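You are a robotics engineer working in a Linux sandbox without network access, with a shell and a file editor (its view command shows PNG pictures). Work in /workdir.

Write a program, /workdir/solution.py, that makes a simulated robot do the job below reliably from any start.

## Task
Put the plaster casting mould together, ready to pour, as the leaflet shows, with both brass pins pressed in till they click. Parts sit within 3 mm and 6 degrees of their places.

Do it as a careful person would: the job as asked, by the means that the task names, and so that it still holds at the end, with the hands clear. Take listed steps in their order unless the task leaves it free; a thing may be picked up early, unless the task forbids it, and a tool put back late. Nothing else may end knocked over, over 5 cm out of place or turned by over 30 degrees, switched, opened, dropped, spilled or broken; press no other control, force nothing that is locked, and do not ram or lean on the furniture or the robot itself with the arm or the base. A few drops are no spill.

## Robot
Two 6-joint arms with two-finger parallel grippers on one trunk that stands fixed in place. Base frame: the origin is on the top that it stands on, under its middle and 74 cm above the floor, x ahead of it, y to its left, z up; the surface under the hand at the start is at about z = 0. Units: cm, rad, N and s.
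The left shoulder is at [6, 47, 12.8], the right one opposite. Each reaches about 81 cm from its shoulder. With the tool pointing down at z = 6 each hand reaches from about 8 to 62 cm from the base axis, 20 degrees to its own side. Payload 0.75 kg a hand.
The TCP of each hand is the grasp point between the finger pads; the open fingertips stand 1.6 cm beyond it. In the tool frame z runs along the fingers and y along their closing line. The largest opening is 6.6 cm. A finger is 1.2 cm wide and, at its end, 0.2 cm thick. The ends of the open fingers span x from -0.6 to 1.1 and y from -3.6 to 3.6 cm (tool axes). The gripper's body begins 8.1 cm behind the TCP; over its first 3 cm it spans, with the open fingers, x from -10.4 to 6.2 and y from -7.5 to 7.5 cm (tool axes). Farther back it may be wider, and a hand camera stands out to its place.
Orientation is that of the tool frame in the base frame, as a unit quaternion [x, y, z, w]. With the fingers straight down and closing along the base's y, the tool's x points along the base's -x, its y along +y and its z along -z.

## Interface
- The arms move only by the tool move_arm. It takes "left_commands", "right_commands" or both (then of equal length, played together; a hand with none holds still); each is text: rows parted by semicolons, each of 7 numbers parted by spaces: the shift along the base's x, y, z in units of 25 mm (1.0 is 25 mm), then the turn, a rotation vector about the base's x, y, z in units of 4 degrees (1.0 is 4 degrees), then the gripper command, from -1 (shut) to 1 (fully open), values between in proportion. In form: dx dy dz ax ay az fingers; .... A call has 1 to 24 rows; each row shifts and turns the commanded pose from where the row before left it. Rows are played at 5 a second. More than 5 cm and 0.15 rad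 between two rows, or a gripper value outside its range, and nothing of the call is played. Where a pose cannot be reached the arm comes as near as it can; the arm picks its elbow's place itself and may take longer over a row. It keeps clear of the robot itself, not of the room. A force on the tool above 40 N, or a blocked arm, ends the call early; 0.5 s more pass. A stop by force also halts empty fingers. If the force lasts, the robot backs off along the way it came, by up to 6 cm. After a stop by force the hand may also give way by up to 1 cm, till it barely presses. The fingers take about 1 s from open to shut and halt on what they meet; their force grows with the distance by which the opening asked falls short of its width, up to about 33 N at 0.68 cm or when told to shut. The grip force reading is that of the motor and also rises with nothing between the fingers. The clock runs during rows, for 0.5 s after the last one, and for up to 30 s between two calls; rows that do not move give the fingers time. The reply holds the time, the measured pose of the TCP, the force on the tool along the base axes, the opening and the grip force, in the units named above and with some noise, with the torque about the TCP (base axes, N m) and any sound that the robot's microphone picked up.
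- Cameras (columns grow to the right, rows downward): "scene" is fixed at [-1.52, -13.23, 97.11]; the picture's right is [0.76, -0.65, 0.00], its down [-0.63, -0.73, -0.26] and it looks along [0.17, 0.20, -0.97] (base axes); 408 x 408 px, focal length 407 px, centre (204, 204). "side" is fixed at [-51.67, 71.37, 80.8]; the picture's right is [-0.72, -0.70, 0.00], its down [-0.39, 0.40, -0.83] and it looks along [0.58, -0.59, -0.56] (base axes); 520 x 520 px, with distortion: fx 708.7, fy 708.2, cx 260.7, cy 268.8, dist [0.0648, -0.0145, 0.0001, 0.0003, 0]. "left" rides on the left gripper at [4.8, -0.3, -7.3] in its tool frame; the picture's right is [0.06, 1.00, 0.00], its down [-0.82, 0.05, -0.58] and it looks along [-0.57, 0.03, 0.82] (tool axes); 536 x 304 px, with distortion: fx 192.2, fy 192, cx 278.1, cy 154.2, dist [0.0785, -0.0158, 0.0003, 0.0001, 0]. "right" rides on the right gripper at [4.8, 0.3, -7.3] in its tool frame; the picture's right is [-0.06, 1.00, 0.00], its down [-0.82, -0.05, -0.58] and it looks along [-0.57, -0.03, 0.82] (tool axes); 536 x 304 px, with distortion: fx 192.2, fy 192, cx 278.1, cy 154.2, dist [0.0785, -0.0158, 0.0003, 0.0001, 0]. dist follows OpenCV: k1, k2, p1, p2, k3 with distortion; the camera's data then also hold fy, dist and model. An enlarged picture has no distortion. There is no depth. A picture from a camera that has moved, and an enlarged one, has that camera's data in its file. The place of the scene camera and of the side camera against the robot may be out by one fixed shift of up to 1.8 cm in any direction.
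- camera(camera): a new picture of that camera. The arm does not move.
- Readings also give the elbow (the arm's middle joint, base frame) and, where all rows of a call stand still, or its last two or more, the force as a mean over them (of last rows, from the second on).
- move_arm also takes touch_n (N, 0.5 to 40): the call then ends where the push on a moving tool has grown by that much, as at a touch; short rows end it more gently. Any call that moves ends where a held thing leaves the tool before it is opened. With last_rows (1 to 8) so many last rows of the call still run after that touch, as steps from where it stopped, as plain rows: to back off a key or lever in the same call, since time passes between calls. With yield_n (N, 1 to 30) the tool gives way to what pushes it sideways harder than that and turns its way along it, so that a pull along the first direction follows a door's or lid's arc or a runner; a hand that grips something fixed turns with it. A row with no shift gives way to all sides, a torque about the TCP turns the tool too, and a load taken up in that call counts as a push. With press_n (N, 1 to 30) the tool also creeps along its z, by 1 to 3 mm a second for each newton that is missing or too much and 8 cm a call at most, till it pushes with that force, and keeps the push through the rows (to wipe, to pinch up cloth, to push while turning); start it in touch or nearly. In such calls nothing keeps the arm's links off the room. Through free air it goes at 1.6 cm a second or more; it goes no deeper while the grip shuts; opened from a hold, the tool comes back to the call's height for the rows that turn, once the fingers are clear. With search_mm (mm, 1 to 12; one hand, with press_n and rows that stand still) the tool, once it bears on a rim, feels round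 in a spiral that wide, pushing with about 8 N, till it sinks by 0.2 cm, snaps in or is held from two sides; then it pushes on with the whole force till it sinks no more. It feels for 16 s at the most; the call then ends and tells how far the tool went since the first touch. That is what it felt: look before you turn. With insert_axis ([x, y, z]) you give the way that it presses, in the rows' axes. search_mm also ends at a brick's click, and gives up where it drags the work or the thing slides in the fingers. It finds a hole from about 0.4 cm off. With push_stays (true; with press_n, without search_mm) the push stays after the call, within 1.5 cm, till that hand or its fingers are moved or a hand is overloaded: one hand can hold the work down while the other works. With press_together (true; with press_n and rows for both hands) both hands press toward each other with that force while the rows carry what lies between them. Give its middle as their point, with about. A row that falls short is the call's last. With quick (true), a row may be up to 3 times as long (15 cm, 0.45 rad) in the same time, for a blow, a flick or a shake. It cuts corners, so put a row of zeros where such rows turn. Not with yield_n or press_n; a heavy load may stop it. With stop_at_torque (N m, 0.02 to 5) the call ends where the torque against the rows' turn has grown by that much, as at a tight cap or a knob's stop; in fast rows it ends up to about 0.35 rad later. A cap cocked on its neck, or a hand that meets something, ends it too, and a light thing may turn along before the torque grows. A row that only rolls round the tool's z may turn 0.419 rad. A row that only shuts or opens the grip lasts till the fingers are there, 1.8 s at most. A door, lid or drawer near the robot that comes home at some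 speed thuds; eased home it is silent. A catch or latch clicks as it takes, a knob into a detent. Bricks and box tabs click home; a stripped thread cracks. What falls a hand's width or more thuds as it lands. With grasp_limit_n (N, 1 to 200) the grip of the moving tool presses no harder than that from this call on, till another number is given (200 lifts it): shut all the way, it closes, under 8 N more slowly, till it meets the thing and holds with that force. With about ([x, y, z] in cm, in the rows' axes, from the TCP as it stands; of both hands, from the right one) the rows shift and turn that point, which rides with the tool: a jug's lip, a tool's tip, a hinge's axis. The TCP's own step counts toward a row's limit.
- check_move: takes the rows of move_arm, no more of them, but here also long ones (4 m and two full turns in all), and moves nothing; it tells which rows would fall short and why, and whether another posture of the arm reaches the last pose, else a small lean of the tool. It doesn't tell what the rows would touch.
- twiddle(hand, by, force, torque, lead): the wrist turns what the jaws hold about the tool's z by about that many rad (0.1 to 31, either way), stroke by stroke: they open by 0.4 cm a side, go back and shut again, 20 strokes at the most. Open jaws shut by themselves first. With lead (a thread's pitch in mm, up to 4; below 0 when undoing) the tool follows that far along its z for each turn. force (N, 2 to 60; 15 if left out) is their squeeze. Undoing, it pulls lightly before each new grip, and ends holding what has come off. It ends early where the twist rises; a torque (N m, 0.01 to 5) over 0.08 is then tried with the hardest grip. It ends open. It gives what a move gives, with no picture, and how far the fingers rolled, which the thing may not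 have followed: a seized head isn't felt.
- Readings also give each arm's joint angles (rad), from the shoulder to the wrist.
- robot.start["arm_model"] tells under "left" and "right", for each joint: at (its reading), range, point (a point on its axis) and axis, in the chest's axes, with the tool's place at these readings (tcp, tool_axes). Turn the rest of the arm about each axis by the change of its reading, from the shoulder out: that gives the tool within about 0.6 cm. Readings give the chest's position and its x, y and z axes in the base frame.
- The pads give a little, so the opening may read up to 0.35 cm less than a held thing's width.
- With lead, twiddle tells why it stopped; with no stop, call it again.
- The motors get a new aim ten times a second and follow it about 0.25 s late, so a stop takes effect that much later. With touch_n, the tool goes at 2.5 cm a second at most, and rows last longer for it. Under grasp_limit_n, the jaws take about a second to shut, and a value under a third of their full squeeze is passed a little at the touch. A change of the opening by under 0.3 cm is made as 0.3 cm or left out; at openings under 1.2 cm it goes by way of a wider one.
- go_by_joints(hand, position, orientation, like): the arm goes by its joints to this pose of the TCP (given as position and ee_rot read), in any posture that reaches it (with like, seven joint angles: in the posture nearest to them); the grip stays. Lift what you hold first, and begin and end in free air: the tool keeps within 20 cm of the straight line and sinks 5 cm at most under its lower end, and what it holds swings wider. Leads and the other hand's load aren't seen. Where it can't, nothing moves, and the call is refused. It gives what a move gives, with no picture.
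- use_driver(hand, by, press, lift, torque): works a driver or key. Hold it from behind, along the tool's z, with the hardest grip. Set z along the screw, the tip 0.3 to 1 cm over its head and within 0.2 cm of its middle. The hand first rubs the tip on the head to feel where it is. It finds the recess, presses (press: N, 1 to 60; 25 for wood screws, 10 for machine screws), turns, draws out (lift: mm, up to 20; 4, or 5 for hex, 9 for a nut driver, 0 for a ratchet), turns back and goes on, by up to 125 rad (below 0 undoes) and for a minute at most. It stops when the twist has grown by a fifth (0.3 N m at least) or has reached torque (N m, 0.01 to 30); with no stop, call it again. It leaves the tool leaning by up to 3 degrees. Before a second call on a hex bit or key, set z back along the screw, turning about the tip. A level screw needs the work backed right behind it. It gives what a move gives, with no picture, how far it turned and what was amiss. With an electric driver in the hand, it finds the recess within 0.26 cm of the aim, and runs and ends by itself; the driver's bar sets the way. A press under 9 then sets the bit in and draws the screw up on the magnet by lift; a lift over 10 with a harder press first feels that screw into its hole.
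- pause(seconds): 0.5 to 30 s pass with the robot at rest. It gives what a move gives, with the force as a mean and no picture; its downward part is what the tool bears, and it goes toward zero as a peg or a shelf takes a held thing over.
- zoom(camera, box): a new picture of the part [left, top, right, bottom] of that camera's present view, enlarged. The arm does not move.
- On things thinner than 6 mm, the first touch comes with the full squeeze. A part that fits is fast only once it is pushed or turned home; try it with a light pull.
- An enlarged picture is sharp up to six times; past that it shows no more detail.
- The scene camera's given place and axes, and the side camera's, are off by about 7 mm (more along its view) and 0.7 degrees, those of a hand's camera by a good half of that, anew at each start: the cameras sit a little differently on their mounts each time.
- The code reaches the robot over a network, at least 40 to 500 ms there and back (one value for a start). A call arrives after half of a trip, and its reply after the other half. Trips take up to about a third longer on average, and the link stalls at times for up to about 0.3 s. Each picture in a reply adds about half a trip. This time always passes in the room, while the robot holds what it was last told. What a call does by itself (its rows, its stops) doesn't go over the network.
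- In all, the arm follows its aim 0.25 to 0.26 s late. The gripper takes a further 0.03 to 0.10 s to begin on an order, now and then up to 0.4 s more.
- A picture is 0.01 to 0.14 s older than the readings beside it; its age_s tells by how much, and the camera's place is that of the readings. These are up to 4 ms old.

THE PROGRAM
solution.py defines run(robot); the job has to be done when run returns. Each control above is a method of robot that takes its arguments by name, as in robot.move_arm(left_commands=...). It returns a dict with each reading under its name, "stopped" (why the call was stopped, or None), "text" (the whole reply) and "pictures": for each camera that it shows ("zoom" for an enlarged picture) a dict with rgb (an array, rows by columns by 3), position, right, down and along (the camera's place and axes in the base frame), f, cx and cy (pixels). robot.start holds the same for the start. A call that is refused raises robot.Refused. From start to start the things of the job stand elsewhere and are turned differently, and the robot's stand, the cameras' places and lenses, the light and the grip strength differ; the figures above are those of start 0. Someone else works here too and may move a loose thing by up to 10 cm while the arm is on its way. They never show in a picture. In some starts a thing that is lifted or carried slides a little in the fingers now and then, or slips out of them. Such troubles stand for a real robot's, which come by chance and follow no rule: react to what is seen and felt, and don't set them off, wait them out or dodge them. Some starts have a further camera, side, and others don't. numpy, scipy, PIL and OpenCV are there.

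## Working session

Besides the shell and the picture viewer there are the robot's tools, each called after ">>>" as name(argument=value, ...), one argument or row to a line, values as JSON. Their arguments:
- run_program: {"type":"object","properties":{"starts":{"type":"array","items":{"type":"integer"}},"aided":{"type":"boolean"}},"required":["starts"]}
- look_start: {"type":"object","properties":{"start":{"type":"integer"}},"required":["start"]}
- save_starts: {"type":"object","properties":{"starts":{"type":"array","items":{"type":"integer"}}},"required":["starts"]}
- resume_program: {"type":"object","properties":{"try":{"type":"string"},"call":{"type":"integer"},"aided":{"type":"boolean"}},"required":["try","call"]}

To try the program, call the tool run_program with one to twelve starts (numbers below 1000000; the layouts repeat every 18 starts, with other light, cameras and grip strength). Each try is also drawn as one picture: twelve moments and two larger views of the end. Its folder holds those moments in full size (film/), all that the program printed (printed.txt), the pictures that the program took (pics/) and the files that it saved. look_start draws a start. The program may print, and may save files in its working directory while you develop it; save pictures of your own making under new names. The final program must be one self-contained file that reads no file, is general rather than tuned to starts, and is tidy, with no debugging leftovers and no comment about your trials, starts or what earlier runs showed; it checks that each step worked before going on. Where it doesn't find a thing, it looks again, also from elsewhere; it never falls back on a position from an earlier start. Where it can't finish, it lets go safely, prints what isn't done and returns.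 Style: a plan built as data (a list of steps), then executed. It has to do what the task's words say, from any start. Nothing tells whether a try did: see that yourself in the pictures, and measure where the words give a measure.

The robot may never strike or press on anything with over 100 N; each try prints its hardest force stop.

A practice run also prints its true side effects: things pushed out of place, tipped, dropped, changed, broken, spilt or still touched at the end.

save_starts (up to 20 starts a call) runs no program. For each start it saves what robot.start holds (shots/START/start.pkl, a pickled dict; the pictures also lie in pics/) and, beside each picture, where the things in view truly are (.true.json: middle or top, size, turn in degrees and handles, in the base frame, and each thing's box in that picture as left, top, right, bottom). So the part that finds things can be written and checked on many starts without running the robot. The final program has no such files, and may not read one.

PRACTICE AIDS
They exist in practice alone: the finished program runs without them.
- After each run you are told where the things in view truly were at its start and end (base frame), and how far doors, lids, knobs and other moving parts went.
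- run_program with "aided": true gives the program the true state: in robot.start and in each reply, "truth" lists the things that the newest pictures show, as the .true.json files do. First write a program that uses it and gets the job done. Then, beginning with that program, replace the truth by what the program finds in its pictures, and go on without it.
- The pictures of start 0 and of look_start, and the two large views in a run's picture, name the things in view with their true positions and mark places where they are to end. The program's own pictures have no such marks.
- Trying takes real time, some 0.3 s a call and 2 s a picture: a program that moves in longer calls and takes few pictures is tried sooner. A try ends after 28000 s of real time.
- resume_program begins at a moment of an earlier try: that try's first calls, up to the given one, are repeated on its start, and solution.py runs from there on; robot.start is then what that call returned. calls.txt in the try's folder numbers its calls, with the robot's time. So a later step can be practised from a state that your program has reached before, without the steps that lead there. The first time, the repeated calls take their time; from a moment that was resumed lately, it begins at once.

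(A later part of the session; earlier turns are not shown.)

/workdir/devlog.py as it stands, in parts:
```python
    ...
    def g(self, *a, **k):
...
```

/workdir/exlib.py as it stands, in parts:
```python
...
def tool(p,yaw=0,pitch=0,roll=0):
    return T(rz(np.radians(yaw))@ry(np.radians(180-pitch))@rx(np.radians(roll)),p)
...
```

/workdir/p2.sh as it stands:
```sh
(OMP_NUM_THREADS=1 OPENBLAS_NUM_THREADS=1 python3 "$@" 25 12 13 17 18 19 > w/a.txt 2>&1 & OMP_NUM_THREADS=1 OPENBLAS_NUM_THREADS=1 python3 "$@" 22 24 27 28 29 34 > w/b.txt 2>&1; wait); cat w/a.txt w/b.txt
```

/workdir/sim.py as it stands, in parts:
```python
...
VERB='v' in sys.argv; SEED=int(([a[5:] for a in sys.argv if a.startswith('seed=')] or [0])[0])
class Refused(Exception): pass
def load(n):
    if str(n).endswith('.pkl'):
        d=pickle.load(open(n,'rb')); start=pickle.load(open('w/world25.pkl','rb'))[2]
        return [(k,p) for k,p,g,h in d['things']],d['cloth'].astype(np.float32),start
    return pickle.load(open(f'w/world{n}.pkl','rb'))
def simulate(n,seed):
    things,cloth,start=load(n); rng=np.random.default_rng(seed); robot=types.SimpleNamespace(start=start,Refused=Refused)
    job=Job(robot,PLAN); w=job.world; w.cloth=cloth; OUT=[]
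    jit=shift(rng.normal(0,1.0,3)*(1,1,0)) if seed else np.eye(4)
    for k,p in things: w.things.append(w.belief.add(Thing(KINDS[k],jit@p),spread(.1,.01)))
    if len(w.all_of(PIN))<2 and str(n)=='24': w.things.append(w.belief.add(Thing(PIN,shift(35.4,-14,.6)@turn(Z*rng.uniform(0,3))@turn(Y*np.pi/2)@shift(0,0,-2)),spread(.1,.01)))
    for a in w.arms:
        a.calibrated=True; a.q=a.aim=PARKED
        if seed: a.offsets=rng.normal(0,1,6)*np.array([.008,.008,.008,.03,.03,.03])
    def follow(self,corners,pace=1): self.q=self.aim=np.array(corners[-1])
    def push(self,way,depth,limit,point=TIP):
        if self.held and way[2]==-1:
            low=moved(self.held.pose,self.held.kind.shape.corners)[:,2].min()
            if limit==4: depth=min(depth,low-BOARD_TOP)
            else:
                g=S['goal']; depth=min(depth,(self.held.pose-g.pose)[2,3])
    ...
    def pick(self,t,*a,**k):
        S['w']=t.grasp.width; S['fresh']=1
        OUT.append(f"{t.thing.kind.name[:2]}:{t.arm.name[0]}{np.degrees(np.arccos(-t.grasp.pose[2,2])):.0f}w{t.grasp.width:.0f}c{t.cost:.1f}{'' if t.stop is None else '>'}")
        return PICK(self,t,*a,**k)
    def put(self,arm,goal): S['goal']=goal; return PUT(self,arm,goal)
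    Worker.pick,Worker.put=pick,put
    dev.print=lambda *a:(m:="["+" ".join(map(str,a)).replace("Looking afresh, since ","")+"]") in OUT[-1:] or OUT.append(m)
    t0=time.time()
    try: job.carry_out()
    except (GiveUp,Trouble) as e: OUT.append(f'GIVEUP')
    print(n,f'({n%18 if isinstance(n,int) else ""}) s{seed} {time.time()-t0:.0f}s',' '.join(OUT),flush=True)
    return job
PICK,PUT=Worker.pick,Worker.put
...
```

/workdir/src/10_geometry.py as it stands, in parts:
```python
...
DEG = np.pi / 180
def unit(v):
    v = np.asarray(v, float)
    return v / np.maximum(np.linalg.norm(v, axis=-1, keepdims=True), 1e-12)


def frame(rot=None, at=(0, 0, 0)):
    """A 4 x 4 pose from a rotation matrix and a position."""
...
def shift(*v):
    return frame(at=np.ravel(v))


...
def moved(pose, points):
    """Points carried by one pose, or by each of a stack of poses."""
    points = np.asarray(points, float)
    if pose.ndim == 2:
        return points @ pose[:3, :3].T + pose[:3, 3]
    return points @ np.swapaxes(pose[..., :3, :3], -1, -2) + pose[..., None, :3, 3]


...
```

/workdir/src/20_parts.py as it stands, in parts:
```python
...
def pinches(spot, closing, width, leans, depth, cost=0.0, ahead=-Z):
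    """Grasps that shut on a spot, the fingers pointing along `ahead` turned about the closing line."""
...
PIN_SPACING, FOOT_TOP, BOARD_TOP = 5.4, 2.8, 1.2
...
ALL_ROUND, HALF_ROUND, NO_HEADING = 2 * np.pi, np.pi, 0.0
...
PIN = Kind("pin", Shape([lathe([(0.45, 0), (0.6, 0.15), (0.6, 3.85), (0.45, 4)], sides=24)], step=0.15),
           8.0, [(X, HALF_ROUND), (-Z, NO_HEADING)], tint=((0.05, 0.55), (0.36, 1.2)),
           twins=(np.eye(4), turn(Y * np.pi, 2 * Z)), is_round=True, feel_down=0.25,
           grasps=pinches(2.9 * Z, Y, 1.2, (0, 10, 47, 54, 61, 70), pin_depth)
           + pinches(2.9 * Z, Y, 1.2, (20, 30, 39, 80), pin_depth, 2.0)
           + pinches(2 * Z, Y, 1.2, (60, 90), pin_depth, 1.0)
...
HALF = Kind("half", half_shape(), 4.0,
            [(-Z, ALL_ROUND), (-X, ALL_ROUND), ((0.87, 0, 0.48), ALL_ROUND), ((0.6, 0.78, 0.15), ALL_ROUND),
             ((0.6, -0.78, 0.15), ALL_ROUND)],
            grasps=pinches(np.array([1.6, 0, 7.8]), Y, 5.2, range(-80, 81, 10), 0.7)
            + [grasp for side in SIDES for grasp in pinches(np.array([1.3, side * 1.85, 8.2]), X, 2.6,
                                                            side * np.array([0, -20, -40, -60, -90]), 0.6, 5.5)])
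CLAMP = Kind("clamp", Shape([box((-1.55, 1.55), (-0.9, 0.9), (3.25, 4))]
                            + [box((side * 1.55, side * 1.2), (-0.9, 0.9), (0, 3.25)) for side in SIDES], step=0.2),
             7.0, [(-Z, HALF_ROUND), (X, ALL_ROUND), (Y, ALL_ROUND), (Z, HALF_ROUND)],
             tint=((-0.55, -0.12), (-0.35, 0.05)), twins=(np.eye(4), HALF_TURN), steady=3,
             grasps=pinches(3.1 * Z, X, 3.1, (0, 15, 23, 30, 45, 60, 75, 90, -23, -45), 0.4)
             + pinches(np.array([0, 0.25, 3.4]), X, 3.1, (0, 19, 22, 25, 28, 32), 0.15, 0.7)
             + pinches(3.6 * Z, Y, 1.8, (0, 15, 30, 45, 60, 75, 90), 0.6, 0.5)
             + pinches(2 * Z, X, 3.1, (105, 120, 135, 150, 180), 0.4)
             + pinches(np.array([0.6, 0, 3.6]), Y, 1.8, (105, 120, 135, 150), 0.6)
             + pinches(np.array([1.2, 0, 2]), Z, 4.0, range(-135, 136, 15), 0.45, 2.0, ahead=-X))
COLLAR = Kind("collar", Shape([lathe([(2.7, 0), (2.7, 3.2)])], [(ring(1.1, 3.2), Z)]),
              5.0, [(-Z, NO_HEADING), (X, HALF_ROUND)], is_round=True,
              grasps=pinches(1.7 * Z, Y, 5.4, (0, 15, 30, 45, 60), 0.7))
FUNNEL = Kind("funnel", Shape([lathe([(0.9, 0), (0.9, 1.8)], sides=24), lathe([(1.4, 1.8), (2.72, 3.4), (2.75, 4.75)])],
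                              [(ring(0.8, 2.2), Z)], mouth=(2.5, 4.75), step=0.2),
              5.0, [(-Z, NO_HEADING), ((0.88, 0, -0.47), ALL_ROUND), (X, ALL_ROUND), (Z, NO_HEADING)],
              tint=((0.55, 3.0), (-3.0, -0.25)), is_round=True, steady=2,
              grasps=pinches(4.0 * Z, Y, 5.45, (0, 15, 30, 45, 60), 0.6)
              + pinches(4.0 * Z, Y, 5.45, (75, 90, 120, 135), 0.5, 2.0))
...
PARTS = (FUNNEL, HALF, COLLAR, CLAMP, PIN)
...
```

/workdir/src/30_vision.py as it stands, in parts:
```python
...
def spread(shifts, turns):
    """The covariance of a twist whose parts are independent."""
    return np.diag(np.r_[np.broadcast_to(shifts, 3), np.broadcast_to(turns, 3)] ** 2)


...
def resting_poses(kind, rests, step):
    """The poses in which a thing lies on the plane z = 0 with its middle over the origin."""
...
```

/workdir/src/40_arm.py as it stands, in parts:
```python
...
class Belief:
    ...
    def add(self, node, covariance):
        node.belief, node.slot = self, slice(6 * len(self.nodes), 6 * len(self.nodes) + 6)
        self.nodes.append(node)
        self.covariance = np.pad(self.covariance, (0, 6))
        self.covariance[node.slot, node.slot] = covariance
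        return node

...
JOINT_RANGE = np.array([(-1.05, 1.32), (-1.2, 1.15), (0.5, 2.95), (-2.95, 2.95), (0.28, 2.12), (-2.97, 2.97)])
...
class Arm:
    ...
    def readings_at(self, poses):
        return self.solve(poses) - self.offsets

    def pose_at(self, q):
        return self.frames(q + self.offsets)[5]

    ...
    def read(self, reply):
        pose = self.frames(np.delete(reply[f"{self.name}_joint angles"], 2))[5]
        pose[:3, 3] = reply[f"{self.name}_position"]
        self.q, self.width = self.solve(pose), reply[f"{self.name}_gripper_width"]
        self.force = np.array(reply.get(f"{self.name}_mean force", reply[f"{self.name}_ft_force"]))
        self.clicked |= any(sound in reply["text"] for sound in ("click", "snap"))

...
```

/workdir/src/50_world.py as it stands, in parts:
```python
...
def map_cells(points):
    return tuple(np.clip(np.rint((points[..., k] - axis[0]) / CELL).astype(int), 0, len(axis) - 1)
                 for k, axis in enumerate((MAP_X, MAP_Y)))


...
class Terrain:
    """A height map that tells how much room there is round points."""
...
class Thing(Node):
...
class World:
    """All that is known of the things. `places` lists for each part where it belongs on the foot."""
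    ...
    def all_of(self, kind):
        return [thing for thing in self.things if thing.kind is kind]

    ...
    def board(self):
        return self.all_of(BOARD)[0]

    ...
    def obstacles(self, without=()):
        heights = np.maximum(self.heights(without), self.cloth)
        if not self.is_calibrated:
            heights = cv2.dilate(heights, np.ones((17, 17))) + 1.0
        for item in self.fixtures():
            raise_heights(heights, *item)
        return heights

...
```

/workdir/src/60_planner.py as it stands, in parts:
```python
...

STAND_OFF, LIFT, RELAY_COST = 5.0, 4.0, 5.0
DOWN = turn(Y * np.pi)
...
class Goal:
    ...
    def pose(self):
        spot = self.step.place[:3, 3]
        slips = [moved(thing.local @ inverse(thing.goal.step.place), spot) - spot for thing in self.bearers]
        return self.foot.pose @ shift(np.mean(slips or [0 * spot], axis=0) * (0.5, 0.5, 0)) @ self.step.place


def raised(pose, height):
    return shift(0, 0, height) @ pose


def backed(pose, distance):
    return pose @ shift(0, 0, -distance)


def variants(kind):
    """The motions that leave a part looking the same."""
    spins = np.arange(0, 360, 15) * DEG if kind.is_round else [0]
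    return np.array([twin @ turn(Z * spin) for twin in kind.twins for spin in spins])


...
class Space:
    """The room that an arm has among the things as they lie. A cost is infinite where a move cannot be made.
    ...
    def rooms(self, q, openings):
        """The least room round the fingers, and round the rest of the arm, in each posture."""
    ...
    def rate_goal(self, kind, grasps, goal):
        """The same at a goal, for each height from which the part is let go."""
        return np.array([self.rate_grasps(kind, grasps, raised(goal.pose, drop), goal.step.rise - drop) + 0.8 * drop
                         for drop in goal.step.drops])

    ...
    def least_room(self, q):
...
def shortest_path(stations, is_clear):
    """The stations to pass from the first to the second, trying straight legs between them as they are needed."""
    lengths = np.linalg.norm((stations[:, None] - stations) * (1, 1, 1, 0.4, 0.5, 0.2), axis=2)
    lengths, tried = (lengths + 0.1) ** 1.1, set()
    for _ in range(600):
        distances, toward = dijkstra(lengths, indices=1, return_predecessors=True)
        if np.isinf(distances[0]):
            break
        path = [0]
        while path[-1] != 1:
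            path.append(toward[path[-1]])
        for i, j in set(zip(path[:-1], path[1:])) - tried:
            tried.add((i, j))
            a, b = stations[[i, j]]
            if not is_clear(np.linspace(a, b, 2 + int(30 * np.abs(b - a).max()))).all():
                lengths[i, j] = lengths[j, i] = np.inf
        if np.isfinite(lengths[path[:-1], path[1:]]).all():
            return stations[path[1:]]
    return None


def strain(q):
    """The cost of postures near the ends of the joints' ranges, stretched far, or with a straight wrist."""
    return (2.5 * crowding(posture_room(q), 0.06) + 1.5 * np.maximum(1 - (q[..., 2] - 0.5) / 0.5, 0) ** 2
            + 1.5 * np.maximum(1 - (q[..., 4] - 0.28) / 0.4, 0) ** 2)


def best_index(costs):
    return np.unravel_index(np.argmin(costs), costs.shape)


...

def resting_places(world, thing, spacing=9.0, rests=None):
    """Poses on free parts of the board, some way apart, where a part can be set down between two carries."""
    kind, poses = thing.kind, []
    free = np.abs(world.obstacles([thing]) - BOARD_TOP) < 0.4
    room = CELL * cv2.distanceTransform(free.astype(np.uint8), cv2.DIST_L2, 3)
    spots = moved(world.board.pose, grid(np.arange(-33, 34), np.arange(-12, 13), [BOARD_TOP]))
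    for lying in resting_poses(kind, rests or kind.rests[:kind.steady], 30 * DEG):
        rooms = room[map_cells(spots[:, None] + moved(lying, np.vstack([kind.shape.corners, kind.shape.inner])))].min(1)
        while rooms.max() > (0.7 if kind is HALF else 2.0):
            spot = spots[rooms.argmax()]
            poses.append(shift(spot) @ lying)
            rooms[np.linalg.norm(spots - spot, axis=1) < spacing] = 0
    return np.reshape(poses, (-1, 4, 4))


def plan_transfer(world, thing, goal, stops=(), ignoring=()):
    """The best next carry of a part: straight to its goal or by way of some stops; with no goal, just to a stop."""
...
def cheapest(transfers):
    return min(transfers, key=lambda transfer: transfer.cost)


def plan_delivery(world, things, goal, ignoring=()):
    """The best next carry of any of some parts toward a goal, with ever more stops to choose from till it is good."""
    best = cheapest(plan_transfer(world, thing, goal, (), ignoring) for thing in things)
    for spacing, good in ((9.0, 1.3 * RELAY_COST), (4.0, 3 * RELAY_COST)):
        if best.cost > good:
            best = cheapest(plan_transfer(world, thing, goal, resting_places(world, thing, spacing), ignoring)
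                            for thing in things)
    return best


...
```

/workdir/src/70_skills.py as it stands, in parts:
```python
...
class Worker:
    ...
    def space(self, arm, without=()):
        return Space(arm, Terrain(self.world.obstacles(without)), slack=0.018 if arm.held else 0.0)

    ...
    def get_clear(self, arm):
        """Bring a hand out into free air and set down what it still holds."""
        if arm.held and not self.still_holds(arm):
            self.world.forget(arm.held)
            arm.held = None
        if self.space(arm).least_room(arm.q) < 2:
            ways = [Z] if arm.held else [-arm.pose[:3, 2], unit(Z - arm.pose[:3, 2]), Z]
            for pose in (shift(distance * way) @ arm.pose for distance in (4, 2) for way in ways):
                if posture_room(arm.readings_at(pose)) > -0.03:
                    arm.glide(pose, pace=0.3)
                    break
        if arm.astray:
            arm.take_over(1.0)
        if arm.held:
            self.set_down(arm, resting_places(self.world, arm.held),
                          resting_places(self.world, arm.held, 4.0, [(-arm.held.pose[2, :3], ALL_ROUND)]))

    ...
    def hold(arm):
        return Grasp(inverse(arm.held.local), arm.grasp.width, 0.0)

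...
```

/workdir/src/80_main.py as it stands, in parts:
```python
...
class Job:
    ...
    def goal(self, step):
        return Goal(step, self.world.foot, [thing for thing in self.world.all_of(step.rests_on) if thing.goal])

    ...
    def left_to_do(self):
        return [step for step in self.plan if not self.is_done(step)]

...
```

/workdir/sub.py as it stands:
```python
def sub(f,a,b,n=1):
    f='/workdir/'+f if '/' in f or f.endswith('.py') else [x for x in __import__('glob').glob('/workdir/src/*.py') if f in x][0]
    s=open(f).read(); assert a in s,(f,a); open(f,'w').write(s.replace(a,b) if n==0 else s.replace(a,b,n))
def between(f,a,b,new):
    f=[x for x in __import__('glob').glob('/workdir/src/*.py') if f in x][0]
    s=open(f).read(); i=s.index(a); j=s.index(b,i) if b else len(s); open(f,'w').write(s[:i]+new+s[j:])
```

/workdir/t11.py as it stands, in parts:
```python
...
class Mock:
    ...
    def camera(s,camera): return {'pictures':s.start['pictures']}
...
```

```bash
cd /workdir && python3 - <<'EOF'
import re
s=open('sim.py').read()
s=s.replace("        return PICK(self,t,*a,**k)","""        if VERB: OUT.append(why(self.space(t.arm,[t.thing]),t.thing.pose@t.variant@t.grasp.pose,t.grasp,LIFT))
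        return PICK(self,t,*a,**k)""")
s=s.replace("    def put(self,arm,goal): S['goal']=goal; return PUT(self,arm,goal)","""    def put(self,arm,goal):
        S['goal']=goal
        if VERB:
            c=self.space(arm).rate_goal(goal.step.kind,[self.hold(arm)],goal)[...,0]; d,v=best_index(c); d=goal.step.drops[d]
            OUT.append(f'put d{d} '+why(self.space(arm),raised(goal.pose,d)@variants(goal.step.kind)[v]@self.hold(arm).pose,arm.grasp,goal.step.rise-d)+'\\n   ')
        return PUT(self,arm,goal)""")
s=s.replace("def simulate(","""def why(sp,tool,g,rise):
    P=np.array([backed(tool,b) for b in (0,1.5,3,5)]+[raised(tool,u) for u in (rise/2,rise)]); q=sp.arm.readings_at(P)
    f,b=sp.rooms(q,np.array([g.opening]*4+[g.width]*2)); r=np.minimum(q-JOINT_RANGE[:,0],JOINT_RANGE[:,1]-q).min(0)
    return f"(tilt{np.degrees(np.arccos(-tool[2,2])):.0f} f{f.min():.2f}@{f.argmin()} b{b.min():.1f} q{r.argmin()+1}:{r.min():.2f} s{strain(q).max():.1f})"
def simulate(""")
open('sim.py','w').write(s)
EOF
sh p2.sh sim.py v
```

```text
25 (7) s0 10s pi:r47w1c0.8 (tilt47 f1.43@0 b2.3 q5:0.52 s0.0) put d0.5 (tilt47 f1.45@0 b1.5 q2:0.34 s0.0)
    pi:r70w1c2.8 (tilt20 f0.32@0 b3.6 q6:0.47 s0.0) put d0.5 (tilt70 f1.12@1 b1.8 q6:0.15 s0.6)
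    ha:r60w5c7.1> (tilt60 f5.62@0 b3.1 q3:0.06 s1.1) ha:r60w5c0.5 (tilt60 f4.12@0 b3.1 q5:0.17 s0.0) put d0.0 (tilt60 f4.61@0 b1.9 q2:0.34 s0.0)
    ha:l70w5c10.8> (tilt63 f6.25@0 b2.8 q2:0.19 s0.3) ha:r70w5c2.3 (tilt70 f2.37@0 b1.3 q2:0.12 s0.5) put d0.0 (tilt70 f0.88@4 b3.8 q2:0.38 s0.0)
    cl:r30w3c0.9 (tilt30 f2.70@0 b6.7 q6:0.23 s0.2) put d0.0 (tilt30 f0.38@0 b2.7 q1:0.40 s0.0)
    cl:r75w2c13.7 (tilt15 f0.90@0 b0.5 q5:0.67 s0.0) put d2.4 (tilt75 f-0.09@0 b1.9 q2:0.11 s0.5)
    co:l60w5c4.1 (tilt60 f1.11@0 b0.6 q2:0.33 s0.0) put d0.0 (tilt60 f1.12@0 b2.2 q5:0.19 s0.4)
    fu:r45w5c0.2 (tilt45 f2.07@0 b1.8 q2:0.35 s0.0) put d0.0 (tilt45 f1.42@0 b6.0 q6:0.14 s0.0)
   
12 (12) s0 19s pi:r80w1c13.8> (tilt10 f0.14@0 b3.2 q1:0.46 s0.0) pi:r54w1c2.2 (tilt36 f0.32@0 b1.4 q5:0.70 s0.0) put d0.5 (tilt54 f1.66@0 b2.2 q1:0.18 s0.0)
    pi:r90w4c16.4> (tilt45 f-0.11@0 b0.5 q1:0.09 s0.0) pi:r47w1c2.1 (tilt43 f0.32@0 b2.5 q3:0.51 s0.0) put d0.5 (tilt47 f1.70@0 b1.4 q1:0.36 s0.0)
    ha:r20w5c0.3 (tilt20 f5.62@0 b4.0 q3:0.37 s0.0) put d0.0 (tilt20 f4.58@0 b7.4 q1:0.07 s0.0)
    ha:l10w5c0.0 (tilt10 f4.12@0 b4.0 q1:0.26 s0.0) put d0.0 (tilt10 f0.88@4 b4.9 q1:0.09 s0.0)
    cl:l22w3c4.4 (tilt22 f3.27@0 b7.2 q6:0.26 s0.2) put d2.4 (tilt22 f0.38@0 b3.1 q1:0.02 s1.1)
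    cl:l120w2c11.9> (tilt30 f1.58@0 b4.2 q1:0.30 s0.0) cl:l45w2c5.9 (tilt45 f0.97@0 b3.1 q6:0.42 s0.0) put d2.4 (tilt45 f0.12@0 b2.5 q5:0.08 s0.0)
    co:r15w5c0.0 (tilt15 f1.09@0 b3.0 q1:0.41 s0.0) put d0.0 (tilt15 f1.09@0 b8.1 q1:0.07 s0.0)
    fu:r15w5c0.1 (tilt15 f3.45@0 b4.0 q1:0.30 s0.0) put d0.0 (tilt15 f1.49@0 b8.8 q1:0.05 s0.0)
   
13 (13) s0 16s pi:r54w1c3.4 (tilt36 f0.32@0 b1.4 q1:0.57 s0.0) put d0.85 (tilt54 f2.00@0 b1.0 q1:0.28 s0.0)
    pi:r90w4c8.6> (tilt30 f0.38@0 b1.5 q1:0.18 s0.0) pi:r47w1c2.0 (tilt43 f0.32@0 b2.7 q6:0.51 s0.0) put d0.5 (tilt47 f1.70@0 b1.5 q5:0.23 s0.0)
    [the right arm has no clear way] ha:l30w5c2.1 (tilt30 f6.35@0 b1.5 q1:0.05 s0.2) put d0.0 (tilt30 f4.53@0 b7.9 q1:0.01 s1.6)
    ha:r30w5c1.1 (tilt30 f4.12@0 b5.9 q1:0.29 s0.0) put d0.0 (tilt30 f0.62@4 b4.0 q1:0.03 s0.5)
    cl:l28w3c5.7 (tilt28 f3.22@0 b8.1 q5:0.10 s0.8) put d2.4 (tilt28 f0.30@0 b2.1 q1:0.03 s0.7)
    cl:l135w2c13.2> (tilt44 f1.54@0 b2.2 q1:0.08 s0.0) cl:l45w2c6.7> (tilt45 f0.97@0 b2.1 q3:0.38 s0.0) cl:r15w3c0.5 (tilt15 f1.48@0 b5.4 q1:0.26 s0.0) put d0.0 (tilt15 f0.38@0 b2.5 q1:0.18 s0.0)
    co:r15w5c0.0 (tilt15 f1.09@0 b3.9 q1:0.07 s0.0) put d0.0 (tilt15 f1.09@0 b8.0 q1:0.08 s0.0)
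    fu:r90w5c3.1 (tilt10 f1.02@0 b1.5 q1:0.33 s0.0) put d0.0 (tilt90 f0.94@0 b2.0 q1:0.44 s0.0)
   
17 (17) s0 7s pi:r47w1c1.1 (tilt5 f0.52@0 b1.5 q1:0.38 s0.0) put d0.5 (tilt47 f1.55@0 b3.4 q1:0.22 s0.0)
    pi:r61w1c2.5 (tilt29 f0.32@0 b1.7 q1:0.06 s0.0) put d0.5 (tilt61 f1.63@0 b1.5 q5:0.06 s0.0)
    ha:l40w3c6.3 (tilt32 f7.40@0 b4.0 q1:0.12 s0.0) put d0.0 (tilt40 f5.01@0 b4.7 q5:0.15 s0.6)
    ha:r40w5c1.1 (tilt40 f5.62@0 b3.0 q3:0.30 s0.0) put d0.0 (tilt40 f0.62@4 b4.0 q1:0.05 s0.9)
    cl:l28w3c5.8 (tilt28 f3.12@0 b1.5 q6:0.17 s0.0) put d2.4 (tilt28 f0.30@0 b2.1 q1:0.01 s1.6)
    cl:l45w2c6.7 (tilt45 f0.62@0 b1.9 q1:0.30 s0.0) put d2.4 (tilt45 f0.12@0 b2.5 q5:0.12 s0.7)
    co:r15w5c0.0 (tilt15 f1.14@0 b2.5 q1:0.41 s0.0) put d0.0 (tilt15 f1.09@0 b8.1 q1:0.06 s0.0)
    fu:r75w5c2.7 (tilt15 f0.68@0 b1.7 q1:0.26 s0.0) put d0.0 (tilt75 f1.24@0 b4.0 q1:0.27 s0.0)
   
18 (0) s0 5s pi:r61w1c2.6 (tilt29 f0.32@0 b1.3 q1:0.59 s0.0) put d0.5 (tilt61 f1.63@0 b1.7 q1:0.28 s0.0)
    pi:r70w1c2.2 (tilt20 f0.33@0 b2.5 q1:0.33 s0.0) put d0.5 (tilt70 f1.46@0 b2.1 q6:0.37 s0.0)
    ha:r70w5c1.2 (tilt61 f5.62@0 b2.7 q3:0.46 s0.0) put d0.0 (tilt70 f4.00@0 b1.5 q1:0.08 s0.4)
    ha:l80w5c5.4 (tilt80 f2.92@2 b1.4 q5:0.08 s0.0) put d0.0 (tilt80 f0.12@4 b0.7 q1:0.03 s0.6)
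    cl:l28w3c5.7 (tilt28 f1.62@0 b2.5 q6:0.30 s0.0) put d2.4 (tilt28 f0.30@0 b2.1 q1:0.01 s1.6)
    cl:l15w3c0.8 (tilt17 f2.70@0 b4.0 q1:0.48 s0.0) put d0.0 (tilt15 f0.38@0 b2.5 q1:0.13 s0.2)
    co:r15w5c0.0 (tilt15 f1.15@0 b3.0 q1:0.48 s0.0) put d0.0 (tilt15 f1.09@0 b8.1 q1:0.07 s0.0)
    fu:r45w5c0.4 (tilt18 f0.94@0 b1.9 q1:0.60 s0.0) put d0.0 (tilt45 f1.42@0 b6.0 q1:0.16 s0.0)
   
19 (1) s0 15s pi:l54w1c4.1 (tilt36 f0.18@0 b0.7 q5:0.22 s0.4) put d0.85 (tilt54 f2.01@0 b1.3 q1:0.33 s0.0)
    pi:r90w1c11.5> (tilt0 f0.23@0 b1.8 q6:0.30 s0.0) pi:r47w1c2.0 (tilt43 f0.32@0 b1.7 q3:0.41 s0.0) put d0.5 (tilt47 f1.70@0 b2.6 q5:0.05 s0.1)
    ha:r80w5c4.2 (tilt71 f4.12@1 b2.9 q1:0.03 s0.5) put d0.0 (tilt80 f3.50@0 b0.7 q6:0.06 s0.0)
    ha:l40w3c12.3> (tilt30 f5.70@0 b7.6 q1:0.12 s0.0) ha:r40w5c1.3 (tilt40 f3.15@0 b1.5 q1:0.10 s0.1) put d0.0 (tilt40 f0.62@4 b4.0 q1:0.05 s0.9)
    cl:l28w3c5.7 (tilt28 f3.23@0 b6.6 q1:0.17 s0.0) put d2.4 (tilt28 f0.30@0 b2.1 q1:0.01 s1.6)
    cl:l135w2c13.2> (tilt45 f1.56@0 b2.5 q1:0.21 s0.0) cl:l45w2c6.7 (tilt45 f0.97@0 b2.8 q1:0.18 s0.0) put d2.4 (tilt45 f0.12@0 b2.5 q5:0.12 s0.7)
    co:r15w5c0.0 (tilt15 f1.09@0 b2.1 q1:0.37 s0.0) put d0.0 (tilt15 f1.09@0 b8.0 q1:0.06 s0.0)
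    fu:r15w5c0.0 (tilt15 f2.62@0 b2.5 q1:0.49 s0.0) put d0.0 (tilt15 f1.49@0 b9.1 q1:0.06 s0.0)
   
22 (4) s0 13s pi:l47w1c1.8 (tilt43 f0.32@0 b2.7 q1:0.39 s0.0) put d0.5 (tilt47 f1.70@0 b2.6 q1:0.23 s0.0)
    pi:l90w4c9.4> (tilt30 f0.38@0 b1.4 q1:0.03 s0.7) pi:l54w1c2.0 (tilt36 f0.32@0 b2.7 q1:0.37 s0.0) put d0.5 (tilt54 f1.66@0 b2.2 q1:0.10 s0.0)
    ha:r10w5c1.8 (tilt10 f4.12@0 b9.7 q1:0.02 s1.0) put d0.0 (tilt10 f4.62@0 b10.2 q1:0.03 s0.8)
    ha:l10w5c5.2> (tilt10 f5.44@0 b3.0 q6:0.08 s0.0) ha:r30w5c0.2 (tilt30 f5.62@0 b4.5 q1:0.12 s0.1) put d0.0 (tilt30 f0.62@4 b4.0 q1:0.13 s0.0)
    cl:l30w2c8.6> (tilt30 f2.89@0 b7.1 q1:0.23 s0.0) cl:r19w3c3.0 (tilt19 f2.12@0 b1.9 q1:0.19 s0.0) put d1.6 (tilt19 f0.38@0 b2.5 q1:0.04 s0.2)
    cl:l105w2c12.2> (tilt15 f1.12@0 b2.1 q1:0.71 s0.0) cl:r60w2c6.2 (tilt30 f0.98@0 b4.2 q1:0.16 s0.0) put d2.4 (tilt60 f0.12@0 b2.5 q5:0.29 s0.1)
    co:r15w5c0.0 (tilt15 f1.12@0 b4.0 q5:0.46 s0.0) put d0.0 (tilt15 f1.09@0 b8.1 q1:0.10 s0.0)
    fu:r15w5c0.0 (tilt19 f0.88@0 b2.5 q1:0.43 s0.0) put d0.0 (tilt15 f1.49@0 b9.1 q1:0.10 s0.0)
   
24 (6) s0 28s pi:l61w1c4.4 (tilt29 f0.32@0 b1.5 q5:0.13 s0.7) put d0.85 (tilt61 f1.98@0 b1.3 q2:0.28 s0.0)
    fu:r0w5c10.3> (tilt3 f2.20@0 b2.8 q6:0.21 s0.0) pi:r70w1c5.3 (tilt20 f0.32@0 b0.5 q5:0.59 s0.0) put d0.5 (tilt70 f1.46@0 b2.1 q5:0.38 s0.0)
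    ha:r20w5c5.7> (tilt20 f5.62@0 b6.8 q6:0.12 s0.0) ha:r60w5c0.5 (tilt60 f2.47@0 b3.3 q2:0.44 s0.0) put d0.0 (tilt60 f4.61@0 b3.1 q2:0.36 s0.0)
    ha:l40w3c18.0> (tilt40 f6.88@0 b6.3 q5:0.37 s0.0) ha:r60w5c6.4 (tilt60 f2.12@3 b0.3 q3:0.06 s1.3) put d0.0 (tilt60 f0.73@4 b4.2 q2:0.41 s0.0)
    cl:r30w3c0.6 (tilt30 f1.62@0 b1.9 q5:0.78 s0.0) put d0.0 (tilt30 f0.38@0 b2.5 q1:0.42 s0.0)
    cl:r105w3c20.7> (tilt15 f0.55@0 b2.0 q5:0.80 s0.0) cl:r90w4c14.7> (tilt45 f0.43@0 b2.3 q1:0.55 s0.0) cl:r75w2c6.9 (tilt15 f1.04@0 b3.7 q2:0.48 s0.0) put d2.4 (tilt75 f0.12@0 b2.5 q2:0.14 s0.4)
    co:l60w5c4.2 (tilt60 f1.11@0 b0.6 q5:0.40 s0.0) put d0.0 (tilt60 f1.11@0 b4.0 q5:0.18 s0.6)
    fu:r45w5c0.2 (tilt45 f3.42@0 b2.0 q1:0.60 s0.0) put d0.0 (tilt45 f1.42@0 b6.0 q1:0.49 s0.0)
   
27 (9) s0 24s pi:l90w4c8.0> (tilt1 f0.58@0 b3.0 q1:0.57 s0.0) pi:l47w1c2.0 (tilt43 f0.32@0 b2.0 q2:0.44 s0.0) put d0.5 (tilt47 f1.70@0 b1.8 q5:0.26 s0.2)
    pi:r90w4c10.8> (tilt0 f0.12@0 b2.2 q2:0.37 s0.0) pi:r47w1c1.8 (tilt43 f0.32@0 b1.8 q5:0.47 s0.0) put d0.5 (tilt47 f1.70@0 b2.6 q2:0.41 s0.0)
    ha:r40w3c6.4 (tilt40 f5.66@0 b4.4 q5:0.12 s0.4) put d0.0 (tilt40 f5.02@0 b4.0 q3:0.30 s0.2)
    ha:l40w5c12.5> (tilt39 f5.24@0 b4.1 q2:0.45 s0.0) ha:r50w5c7.3 (tilt50 f0.88@3 b0.5 q3:0.01 s3.1) put d0.0 (tilt50 f0.62@4 b4.9 q3:0.31 s0.2)
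    cl:r30w3c0.6 (tilt30 f2.57@0 b6.5 q5:0.56 s0.0) put d0.0 (tilt30 f0.38@0 b3.6 q1:0.43 s0.0)
    cl:r30w2c17.7> (tilt30 f3.02@0 b7.0 q6:0.17 s0.2) cl:r75w2c11.5 (tilt15 f1.04@0 b5.6 q2:0.42 s0.0) put d2.4 (tilt75 f-0.12@0 b1.9 q2:0.08 s0.8)
    co:l60w5c3.0 (tilt54 f1.29@0 b1.7 q2:0.06 s0.9) put d0.0 (tilt60 f1.11@0 b1.8 q5:0.08 s1.0)
    fu:r60w5c6.2 (tilt60 f2.12@2 b0.3 q5:0.08 s0.9) put d0.0 (tilt60 f1.46@0 b4.2 q3:0.56 s0.0)
   
28 (10) s0 10s pi:r70w1c4.4 (tilt20 f0.24@0 b1.5 q1:0.59 s0.0) put d0.85 (tilt70 f1.81@0 b1.0 q2:0.28 s0.0)
    pi:r70w1c3.3 (tilt20 f0.24@0 b1.8 q5:0.24 s0.2) put d0.5 (tilt70 f1.46@0 b1.5 q6:0.47 s0.0)
    ha:l80w5c1.8 (tilt80 f4.29@0 b1.4 q6:0.40 s0.0) put d0.0 (tilt80 f3.50@0 b2.7 q6:0.06 s0.0)
    ha:r60w3c12.2> (tilt51 f4.72@0 b1.5 q1:0.08 s0.0) ha:r40w5c1.1 (tilt40 f3.63@0 b3.7 q1:0.28 s0.0) put d0.0 (tilt40 f0.62@4 b4.0 q1:0.05 s0.9)
    cl:l28w3c5.7 (tilt28 f3.23@0 b4.0 q6:0.59 s0.0) put d2.4 (tilt28 f0.30@0 b2.1 q1:0.01 s1.5)
    cl:l120w3c13.4> (tilt29 f0.12@0 b3.4 q1:0.01 s1.8) cl:r60w3c2.2 (tilt30 f0.50@0 b1.5 q1:0.15 s0.0) put d0.0 (tilt60 f0.38@0 b1.4 q5:0.04 s0.7)
    co:r15w5c0.0 (tilt15 f1.13@0 b3.0 q1:0.71 s0.0) put d0.0 (tilt15 f1.09@0 b8.1 q1:0.06 s0.0)
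    fu:r15w5c0.0 (tilt15 f3.46@0 b8.5 q1:0.46 s0.0) put d0.0 (tilt15 f1.49@0 b9.1 q1:0.06 s0.0)
   
29 (11) s0 14s pi:r90w4c10.8> (tilt0 f0.13@0 b2.7 q1:0.28 s0.0) pi:r47w1c1.8 (tilt43 f0.32@0 b2.5 q6:0.32 s0.0) put d0.5 (tilt47 f1.70@0 b2.6 q1:0.23 s0.0)
    pi:r61w1c13.0> (tilt32 f0.04@0 b0.5 q1:0.09 s0.0) pi:r47w1c2.0 (tilt43 f0.32@0 b2.5 q6:0.32 s0.0) put d0.5 (tilt47 f1.70@0 b2.6 q5:0.05 s0.1)
    ha:l20w3c5.7 (tilt20 f5.62@0 b3.3 q3:0.61 s0.0) put d0.0 (tilt20 f5.06@0 b6.9 q1:0.11 s0.1)
    ha:r40w5c1.0 (tilt40 f5.62@0 b5.9 q3:0.56 s0.0) put d0.0 (tilt40 f0.62@4 b4.0 q1:0.05 s0.8)
    cl:l28w3c5.7 (tilt27 f3.10@0 b8.1 q1:0.24 s0.0) put d2.4 (tilt28 f0.30@0 b2.1 q1:0.01 s1.6)
    cl:l135w3c10.1> (tilt45 f0.42@0 b1.4 q1:0.12 s0.0) cl:r60w3c2.7 (tilt30 f0.50@0 b1.5 q1:0.15 s0.0) put d0.0 (tilt60 f0.38@0 b1.4 q5:0.03 s1.2)
    co:r15w5c0.0 (tilt9 f1.28@0 b2.1 q1:0.60 s0.0) put d0.0 (tilt15 f1.09@0 b8.1 q1:0.07 s0.0)
    fu:r60w5c2.6 (tilt13 f0.88@0 b0.7 q1:0.43 s0.0) put d0.0 (tilt60 f1.46@0 b4.0 q1:0.31 s0.0)
   
34 (16) s0 9s pi:r61w1c2.1 (tilt29 f0.32@0 b1.9 q1:0.39 s0.0) put d0.5 (tilt61 f1.63@0 b1.7 q1:0.28 s0.0)
    pi:r60w1c3.3 (tilt30 f0.32@0 b1.4 q1:0.12 s0.0) put d0.5 (tilt60 f0.73@0 b1.6 q5:0.09 s0.0)
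    ha:l70w5c3.7 (tilt70 f4.12@1 b1.7 q6:0.01 s1.8) put d0.0 (tilt70 f4.12@0 b2.7 q1:0.06 s0.6)
    ha:r40w5c1.1 (tilt40 f4.12@0 b5.2 q1:0.39 s0.0) put d0.0 (tilt40 f0.62@4 b4.0 q1:0.05 s0.9)
    cl:l28w3c5.7 (tilt28 f3.23@0 b4.0 q1:0.19 s0.0) put d2.4 (tilt28 f0.30@0 b2.1 q1:0.01 s1.6)
    cl:l15w3c0.8 (tilt15 f1.59@0 b4.0 q3:0.32 s0.0) put d0.0 (tilt15 f0.38@0 b2.5 q1:0.13 s0.3)
    co:r15w5c0.0 (tilt15 f1.12@0 b2.5 q1:0.43 s0.0) put d0.0 (tilt15 f1.09@0 b8.0 q1:0.06 s0.0)
    fu:r15w5c0.0 (tilt15 f3.12@0 b4.2 q1:0.10 s0.0) put d0.0 (tilt15 f1.49@0 b9.1 q1:0.06 s0.0)
   
```

```bash
cd /workdir && cat > e1.py <<'EOF'
from sub import *
sub('20_', """             + pinches(3.6 * Z, Y, 1.8, (0, 15, 30, 45, 60, 75, 90), 0.6, 0.5)
""", """             + pinches(3.6 * Z, Y, 1.8, (0, 15, 30), 0.6, 0.5)
""")
sub('20_', "pinches(np.array([0.6, 0, 3.6]), Y, 1.8, (105, 120, 135, 150), 0.6)", "pinches(np.array([1.1, 0, 3.5]), Y, 1.8, range(45, 151, 15), 0.35, 0.5)")
s=open('sim.py').read()
s=s.replace("    if len(w.all_of(PIN))<2","""    if 'scatter' in sys.argv:
        parts=[t for t in w.things if t.kind in PARTS]; w.things=[t for t in w.things if t.kind not in PARTS]
        for kind in (HALF,HALF,FUNNEL,COLLAR,CLAMP,CLAMP,PIN,PIN):
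            rests={HALF:kind.rests[:1],COLLAR:kind.rests[:1],FUNNEL:kind.rests[:2],CLAMP:kind.rests[:3],PIN:kind.rests[:1]}[kind]
            H=w.obstacles(); lying=list(resting_poses(kind,[rests[rng.integers(len(rests))]],5*DEG))
            while True:
                p=shift(moved(w.board.pose,rng.uniform((-38,-16,0),(38,18,0))))@lying[rng.integers(len(lying))]; p[2,3]-=moved(p,kind.shape.corners)[:,2].min()
                pts=moved(p,np.vstack([kind.shape.corners,kind.shape.points,kind.shape.inner])); h=H[map_cells(np.vstack([pts+d for d in (.3*X,-.3*X,.3*Y,-.3*Y)]))]
                if np.ptp(h)<.1 and h.max()<1.4: break
            w.things.append(w.belief.add(Thing(kind,raised(p,h.max())),spread(.1,.01)))
    if len(w.all_of(PIN))<2""")
s=s.replace("rng=np.random.default_rng(seed)","rng=np.random.default_rng([seed,n if isinstance(n,int) else 0])")
s=s.replace("""    print(n,f'(""","""    if 'brief' in sys.argv: OUT=[o for o in OUT if o[0] in '[G' or float(o.split('c')[-1].strip('>'))>(16 if o[-1]=='>' else 7)]+[f'n={sum(o[2]==":" for o in OUT)}']
    for st in job.left_to_do()[:1]: OUT+=[f"{t.kind.name} {t.middle} z{t.pose[:3,2]} x{t.pose[:3,0]}" for t in w.all_of(st.kind) if not t.goal]
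    print(n,f'(""")
open('sim.py','w').write(s)
EOF
python3 e1.py; for s in 1 2 3; do sh p2.sh sim.py brief seed=$s; done
```

```text
25 (7) s1 6s n=9
12 (12) s1 18s pi:r90w4c16.4> n=11
13 (13) s1 15s [the right arm has no clear way] [the right arm has no clear way] n=10
17 (17) s1 6s n=9
18 (0) s1 8s cl:l32w3c7.7 n=8
19 (1) s1 9s n=11
22 (4) s1 12s cl:l90w2c7.8 n=11
24 (6) s1 28s co:l15w5c105.0> cl:r105w3c20.3> n=14
27 (9) s1 8s n=11
28 (10) s1 8s n=10
29 (11) s1 20s [the right arm has no clear way] cl:l32w3c7.7 n=11
34 (16) s1 7s n=8
25 (7) s2 7s [the collar cannot be put in as it is held] n=10
12 (12) s2 19s pi:r90w4c16.4> n=11
13 (13) s2 21s [the right arm has no clear way] n=12
17 (17) s2 5s n=8
18 (0) s2 4s n=8
19 (1) s2 17s cl:l32w3c7.9 n=11
22 (4) s2 13s cl:l90w2c7.8 n=11
24 (6) s2 25s [no way was found to bring the second half] GIVEUP n=5 half [61.4   8.88  6.26] z[0.01 0.   1.  ] x[-0.61 -0.79  0.01]
27 (9) s2 10s n=12
28 (10) s2 8s n=10
29 (11) s2 11s n=11
34 (16) s2 5s n=8
25 (7) s3 6s n=9
12 (12) s3 12s [there is no room to set the pin down] n=11
13 (13) s3 15s [the right arm has no clear way] cl:l28w3c8.7 n=10
17 (17) s3 10s cl:r32w3c8.9 n=8
18 (0) s3 8s cl:l32w3c8.0 n=9
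19 (1) s3 14s n=11
22 (4) s3 12s cl:l90w2c7.8 n=11
24 (6) s3 31s ha:l40w3c17.8> cl:r105w3c17.5> n=13
27 (9) s3 12s cl:r60w2c8.0 [the collar cannot be put in as it is held] n=12
28 (10) s3 8s n=10
29 (11) s3 10s pi:r54w1c8.9 n=10
34 (16) s3 11s [the right arm has no clear way] n=8
```

```bash
cd /workdir && cat > e1.py <<'EOF'
from sub import *
sub('60_', "def resting_places(world, thing, spacing=9.0, rests=None):", "def resting_places(world, thing, dense=False, ignoring=(), rests=None):")
sub('60_', "    kind, poses = thing.kind, []\n    free = np.abs(world.obstacles([thing]) - BOARD_TOP) < 0.4",
 "    kind, poses, (spacing, step) = thing.kind, [], (4.0, 20 * DEG) if dense else (9.0, 30 * DEG)\n    free = np.abs(world.obstacles([thing, *ignoring]) - BOARD_TOP) < 0.4")
sub('60_', "kind.rests[:kind.steady], 30 * DEG):", "kind.rests[:kind.steady], step):")
between('60_', "    for spacing, good in", None, '''    for dense, good in ((False, 1.3 * RELAY_COST), (True, 3 * RELAY_COST)):
        if best.cost > good:
            best = cheapest(plan_transfer(world, thing, goal, resting_places(world, thing, dense, ignoring), ignoring)
                            for thing in things)
    return best


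def plan_move(world, things, goal):
    """The best next carry for a goal: that of one of the parts meant for it, or of another that is in their way."""
    best = plan_delivery(world, things, goal)
    others = [other for other in world.things if other.kind in PARTS and not other.goal]
    if best.cost < 2.5 * RELAY_COST or (ideal := plan_delivery(world, things, goal, others)).cost >= best.cost - RELAY_COST:
        return best
    sites = np.array([pose[:3, 3] for pose in (ideal.thing.pose, ideal.stop, goal.pose) if pose is not None])
    for other in others:
        distance = np.linalg.norm(sites - other.middle, axis=1).min()
        if other is not ideal.thing and distance < 16:
            stops = resting_places(world, other)
            stops = stops[np.linalg.norm(stops[:, None, :3, 3] - sites, axis=2).min(1) > 18]
            clearing = plan_transfer(world, other, None, stops)
            clearing.cost += min(plan_delivery(world, [ideal.thing], goal, [other]).cost, 100 + distance)
            best = cheapest([best, clearing])
    return best
''')
sub('70_', "resting_places(self.world, arm.held, 4.0, [(-arm.held.pose[2, :3], ALL_ROUND)]))", "resting_places(self.world, arm.held, rests=[(-arm.held.pose[2, :3], ALL_ROUND)]))")
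EOF
python3 e1.py; cat > t21.py <<'EOF'
from sim import *
R=Space.route
def route(self,goal):
    try: return R(self,goal)
    except Trouble:
        ends=np.array([self.arm.q,goal]); print('  NOWAY held',self.arm.held and self.arm.held.kind.name,'w',self.arm.width,'q',ends[0],ends[1],'rooms',self.least_room(ends),self.rooms(ends,np.array(self.arm.width)),[ (p[:3,3],p[:3,2]) for p in self.arm.pose_at(ends)])
        pickle.dump((self.terrain.heights,ends,self.arm.width,self.arm.name),open('w/noway.pkl','wb')); raise
Space.route=route
for n,s in ((24,2),(13,0),(13,1),(29,1),(34,3),(13,3)): simulate(n,s)
EOF
python3 t21.py brief
```

```text
24 (6) s2 41s ha:l40w3c27.9> ha:r60w3c16.6> cl:r105w3c19.7> n=14
  NOWAY held None w 2.1 q [1.   0.68 1.17 0.55 1.89 0.76] [-0.02  0.59  1.19 -0.26  2.01 -0.4 ] rooms [2.44 7.15] (array([2.44, 7.87], dtype=float32), array([3.01, 7.15])) [(array([20.23, -6.57, 10.13]), array([-0.71, -0.18, -0.68])), (array([ 44.89, -52.4 ,  12.76]), array([-0.6 , -0.22, -0.77]))]
13 (13) s0 12s [the right arm has no clear way] n=10
  NOWAY held None w 2.1 q [0.94 0.76 1.12 0.88 1.65 1.14] [ 0.16  0.64  1.1  -0.13  2.06 -0.19] rooms [1.52 5.82] (array([2.58, 7.49], dtype=float32), array([1.52, 5.82])) [(array([21.28,  0.76,  9.84]), array([-0.79,  0.21, -0.57])), (array([ 45.35, -42.54,  12.89]), array([-0.6 , -0.22, -0.77]))]
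  NOWAY held None w 2.1 q [1.04 0.78 1.   0.47 2.03 0.62] [-0.05  0.61  1.16 -0.27  1.99 -0.41] rooms [2.77 7.02] (array([2.77, 8.76], dtype=float32), array([3.02, 7.02])) [(array([20.15, -6.53, 10.15]), array([-0.66, -0.34, -0.68])), (array([ 45.19, -53.34,  12.76]), array([-0.6 , -0.22, -0.77]))]
13 (13) s1 15s [the right arm has no clear way] [the right arm has no clear way] n=10
  NOWAY held None w 2.1 q [1.02 0.7  1.12 0.81 1.53 1.2 ] [ 0.12  0.6   1.13 -0.13  2.   -0.23] rooms [2.29 7.01] (array([ 2.29, 10.03], dtype=float32), array([3.85, 7.01])) [(array([19.1 ,  1.8 , 10.06]), array([-0.71,  0.18, -0.68])), (array([ 44.98, -45.09,  13.39]), array([-0.6 , -0.22, -0.77]))]
29 (11) s1 23s [the right arm has no clear way] cl:l32w3c7.7 n=11
  NOWAY held None w 1.2 q [ 1.26  0.54  1.15  0.15  1.43 -0.02] [ 0.15  0.59  1.26 -0.15  1.94 -0.16] rooms [3.58 4.03] (array([3.58, 8.97], dtype=float32), array([7.6 , 4.03])) [(array([16.92,  2.2 , 11.69]), array([-0.17,  0.04, -0.98])), (array([ 43.71, -42.92,  10.1 ]), array([-0.6 , -0.22, -0.77]))]
34 (16) s3 11s [the right arm has no clear way] n=8
  NOWAY held None w 2.1 q [1.09 0.73 1.07 0.46 2.03 0.64] [-0.03  0.54  1.29 -0.27  2.   -0.4 ] rooms [2.47 7.33] (array([2.47, 7.33], dtype=float32), array([3.27, 7.64])) [(array([18.35, -6.13, 10.22]), array([-0.64, -0.33, -0.69])), (array([ 43.49, -52.84,  12.76]), array([-0.6 , -0.22, -0.77]))]
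13 (13) s3 18s [the right arm has no clear way] cl:l28w3c8.7 n=10
```

```bash
cd /workdir && cat > t22.py <<'EOF'
from sim import *
import dev
H,ends,width,name=pickle.load(open('w/noway.pkl','rb'))
start=load(13)[2]; w=World(types.SimpleNamespace(start=start),[]); arm=[a for a in w.arms if a.name==name][0]; arm.q=ends[0]; arm.width=width
sp=Space(arm,Terrain(H)); SP=dev.shortest_path
def spy(st,clear):
    n=[0]
    def c(q): n[0]+=1; return clear(q)
    r=SP(st,c); 
    ok=lambda i:[j for j in range(len(st)) if j!=i and clear(np.linspace(st[i],st[j],2+int(30*np.abs(st[i]-st[j]).max()))).all()]
    print(len(st),'checks',n[0],None if r is None else len(r),'deg',len(ok(0)),len(ok(1))); return r
dev.shortest_path=spy
try: print(sp.route(ends[1]))
except Trouble as e: print(e)
EOF
python3 t22.py
```

```text
187 checks 689 None deg 81 112
200 checks 689 None deg 92 115
201 checks 688 None deg 96 117
the right arm has no clear way
```

```bash
cd /workdir && cat > e1.py <<'EOF'
from sub import *
sub('60_', "lengths, tried = (lengths + 0.1) ** 1.1, set()\n    for _ in range(600):", "lengths, tried = lengths + LEG_COST, set()\n    for _ in range(1200):")
sub('60_', "STAND_OFF, LIFT, RELAY_COST = 5.0, 4.0, 5.0", "STAND_OFF, LIFT = 5.0, 4.0\nRELAY_COST, LEG_COST = 5.0, 0.8")
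sub('sim.py', "        a.calibrated=True;", "        a.camera.local=frame(np.c_[unit((0,1,0)),unit((-.82,0,-.575)),unit((-.575,0,.82))],(4.8,0,-7.3)); a.calibrated=True;")
EOF
python3 e1.py; python3 t22.py; for s in 4 5 6 7; do sh p2.sh sim.py brief scatter seed=$s; done
```

```text
187 checks 285 2 deg 81 112
[[ 0.7   0.02  0.82  0.69  2.12  0.7 ]
 [-0.03  0.54  1.29 -0.27  2.   -0.4 ]]
Still running in the background as job /tmp/bash_jobs.1000/6839d510bc22 (pid 5314).
```

```bash
cat /tmp/bash_jobs.1000/6839d510bc22/stdout | cut -c1-260; cat /workdir/w/a.txt /workdir/w/b.txt | cut -c1-260
```

```text
187 checks 285 2 deg 81 112
[[ 0.7   0.02  0.82  0.69  2.12  0.7 ]
 [-0.03  0.54  1.29 -0.27  2.   -0.4 ]]
```

```bash
kill -- -$(cat /tmp/bash_jobs.1000/6839d510bc22/pid); cd /workdir; sed -i "s/^    if 'scatter' in sys.argv:/    w.arms[0].calibrated=True\n    if 'scatter' in sys.argv:/" sim.py; for s in 4 5; do timeout 280 sh p2.sh sim.py brief scatter seed=$s | cut -c1-260; done
```

```text
25 (7) s4 22s pi:r47w1c8.3 [there is no room to set the half down] n=13
12 (12) s4 11s [there is no room to set the clamp down] n=10
13 (13) s4 10s n=9
17 (17) s4 37s cl:r105w2c17.6> n=12
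18 (0) s4 15s n=12
22 (4) s4 39s n=12
24 (6) s4 37s [the first half cannot be put in as it is held] cl:l120w2c18.4> cl:r60w2c11.5 [the collar cannot be put in as it is held] n=13
27 (9) s4 66s pi:l90w4c16.7> cl:r120w3c20.4> cl:r75w2c8.1 n=14
28 (10) s4 13s n=11
29 (11) s4 16s n=11
34 (16) s4 83s cl:r90w4c21.5> cl:r150w2c16.9> n=11
25 (7) s5 12s pi:l47w1c8.5 n=12
12 (12) s5 15s n=10
13 (13) s5 15s n=11
17 (17) s5 13s pi:l70w1c10.1 n=11
18 (0) s5 15s n=10
19 (1) s5 62s n=13
22 (4) s5 8s n=9
24 (6) s5 34s cl:l0w3c17.1> n=10
27 (9) s5 45s pi:r80w1c21.1> n=12
28 (10) s5 64s cl:r105w2c17.7> n=13
29 (11) s5 13s pi:l60w1c7.8 n=10
34 (16) s5 10s n=10
```

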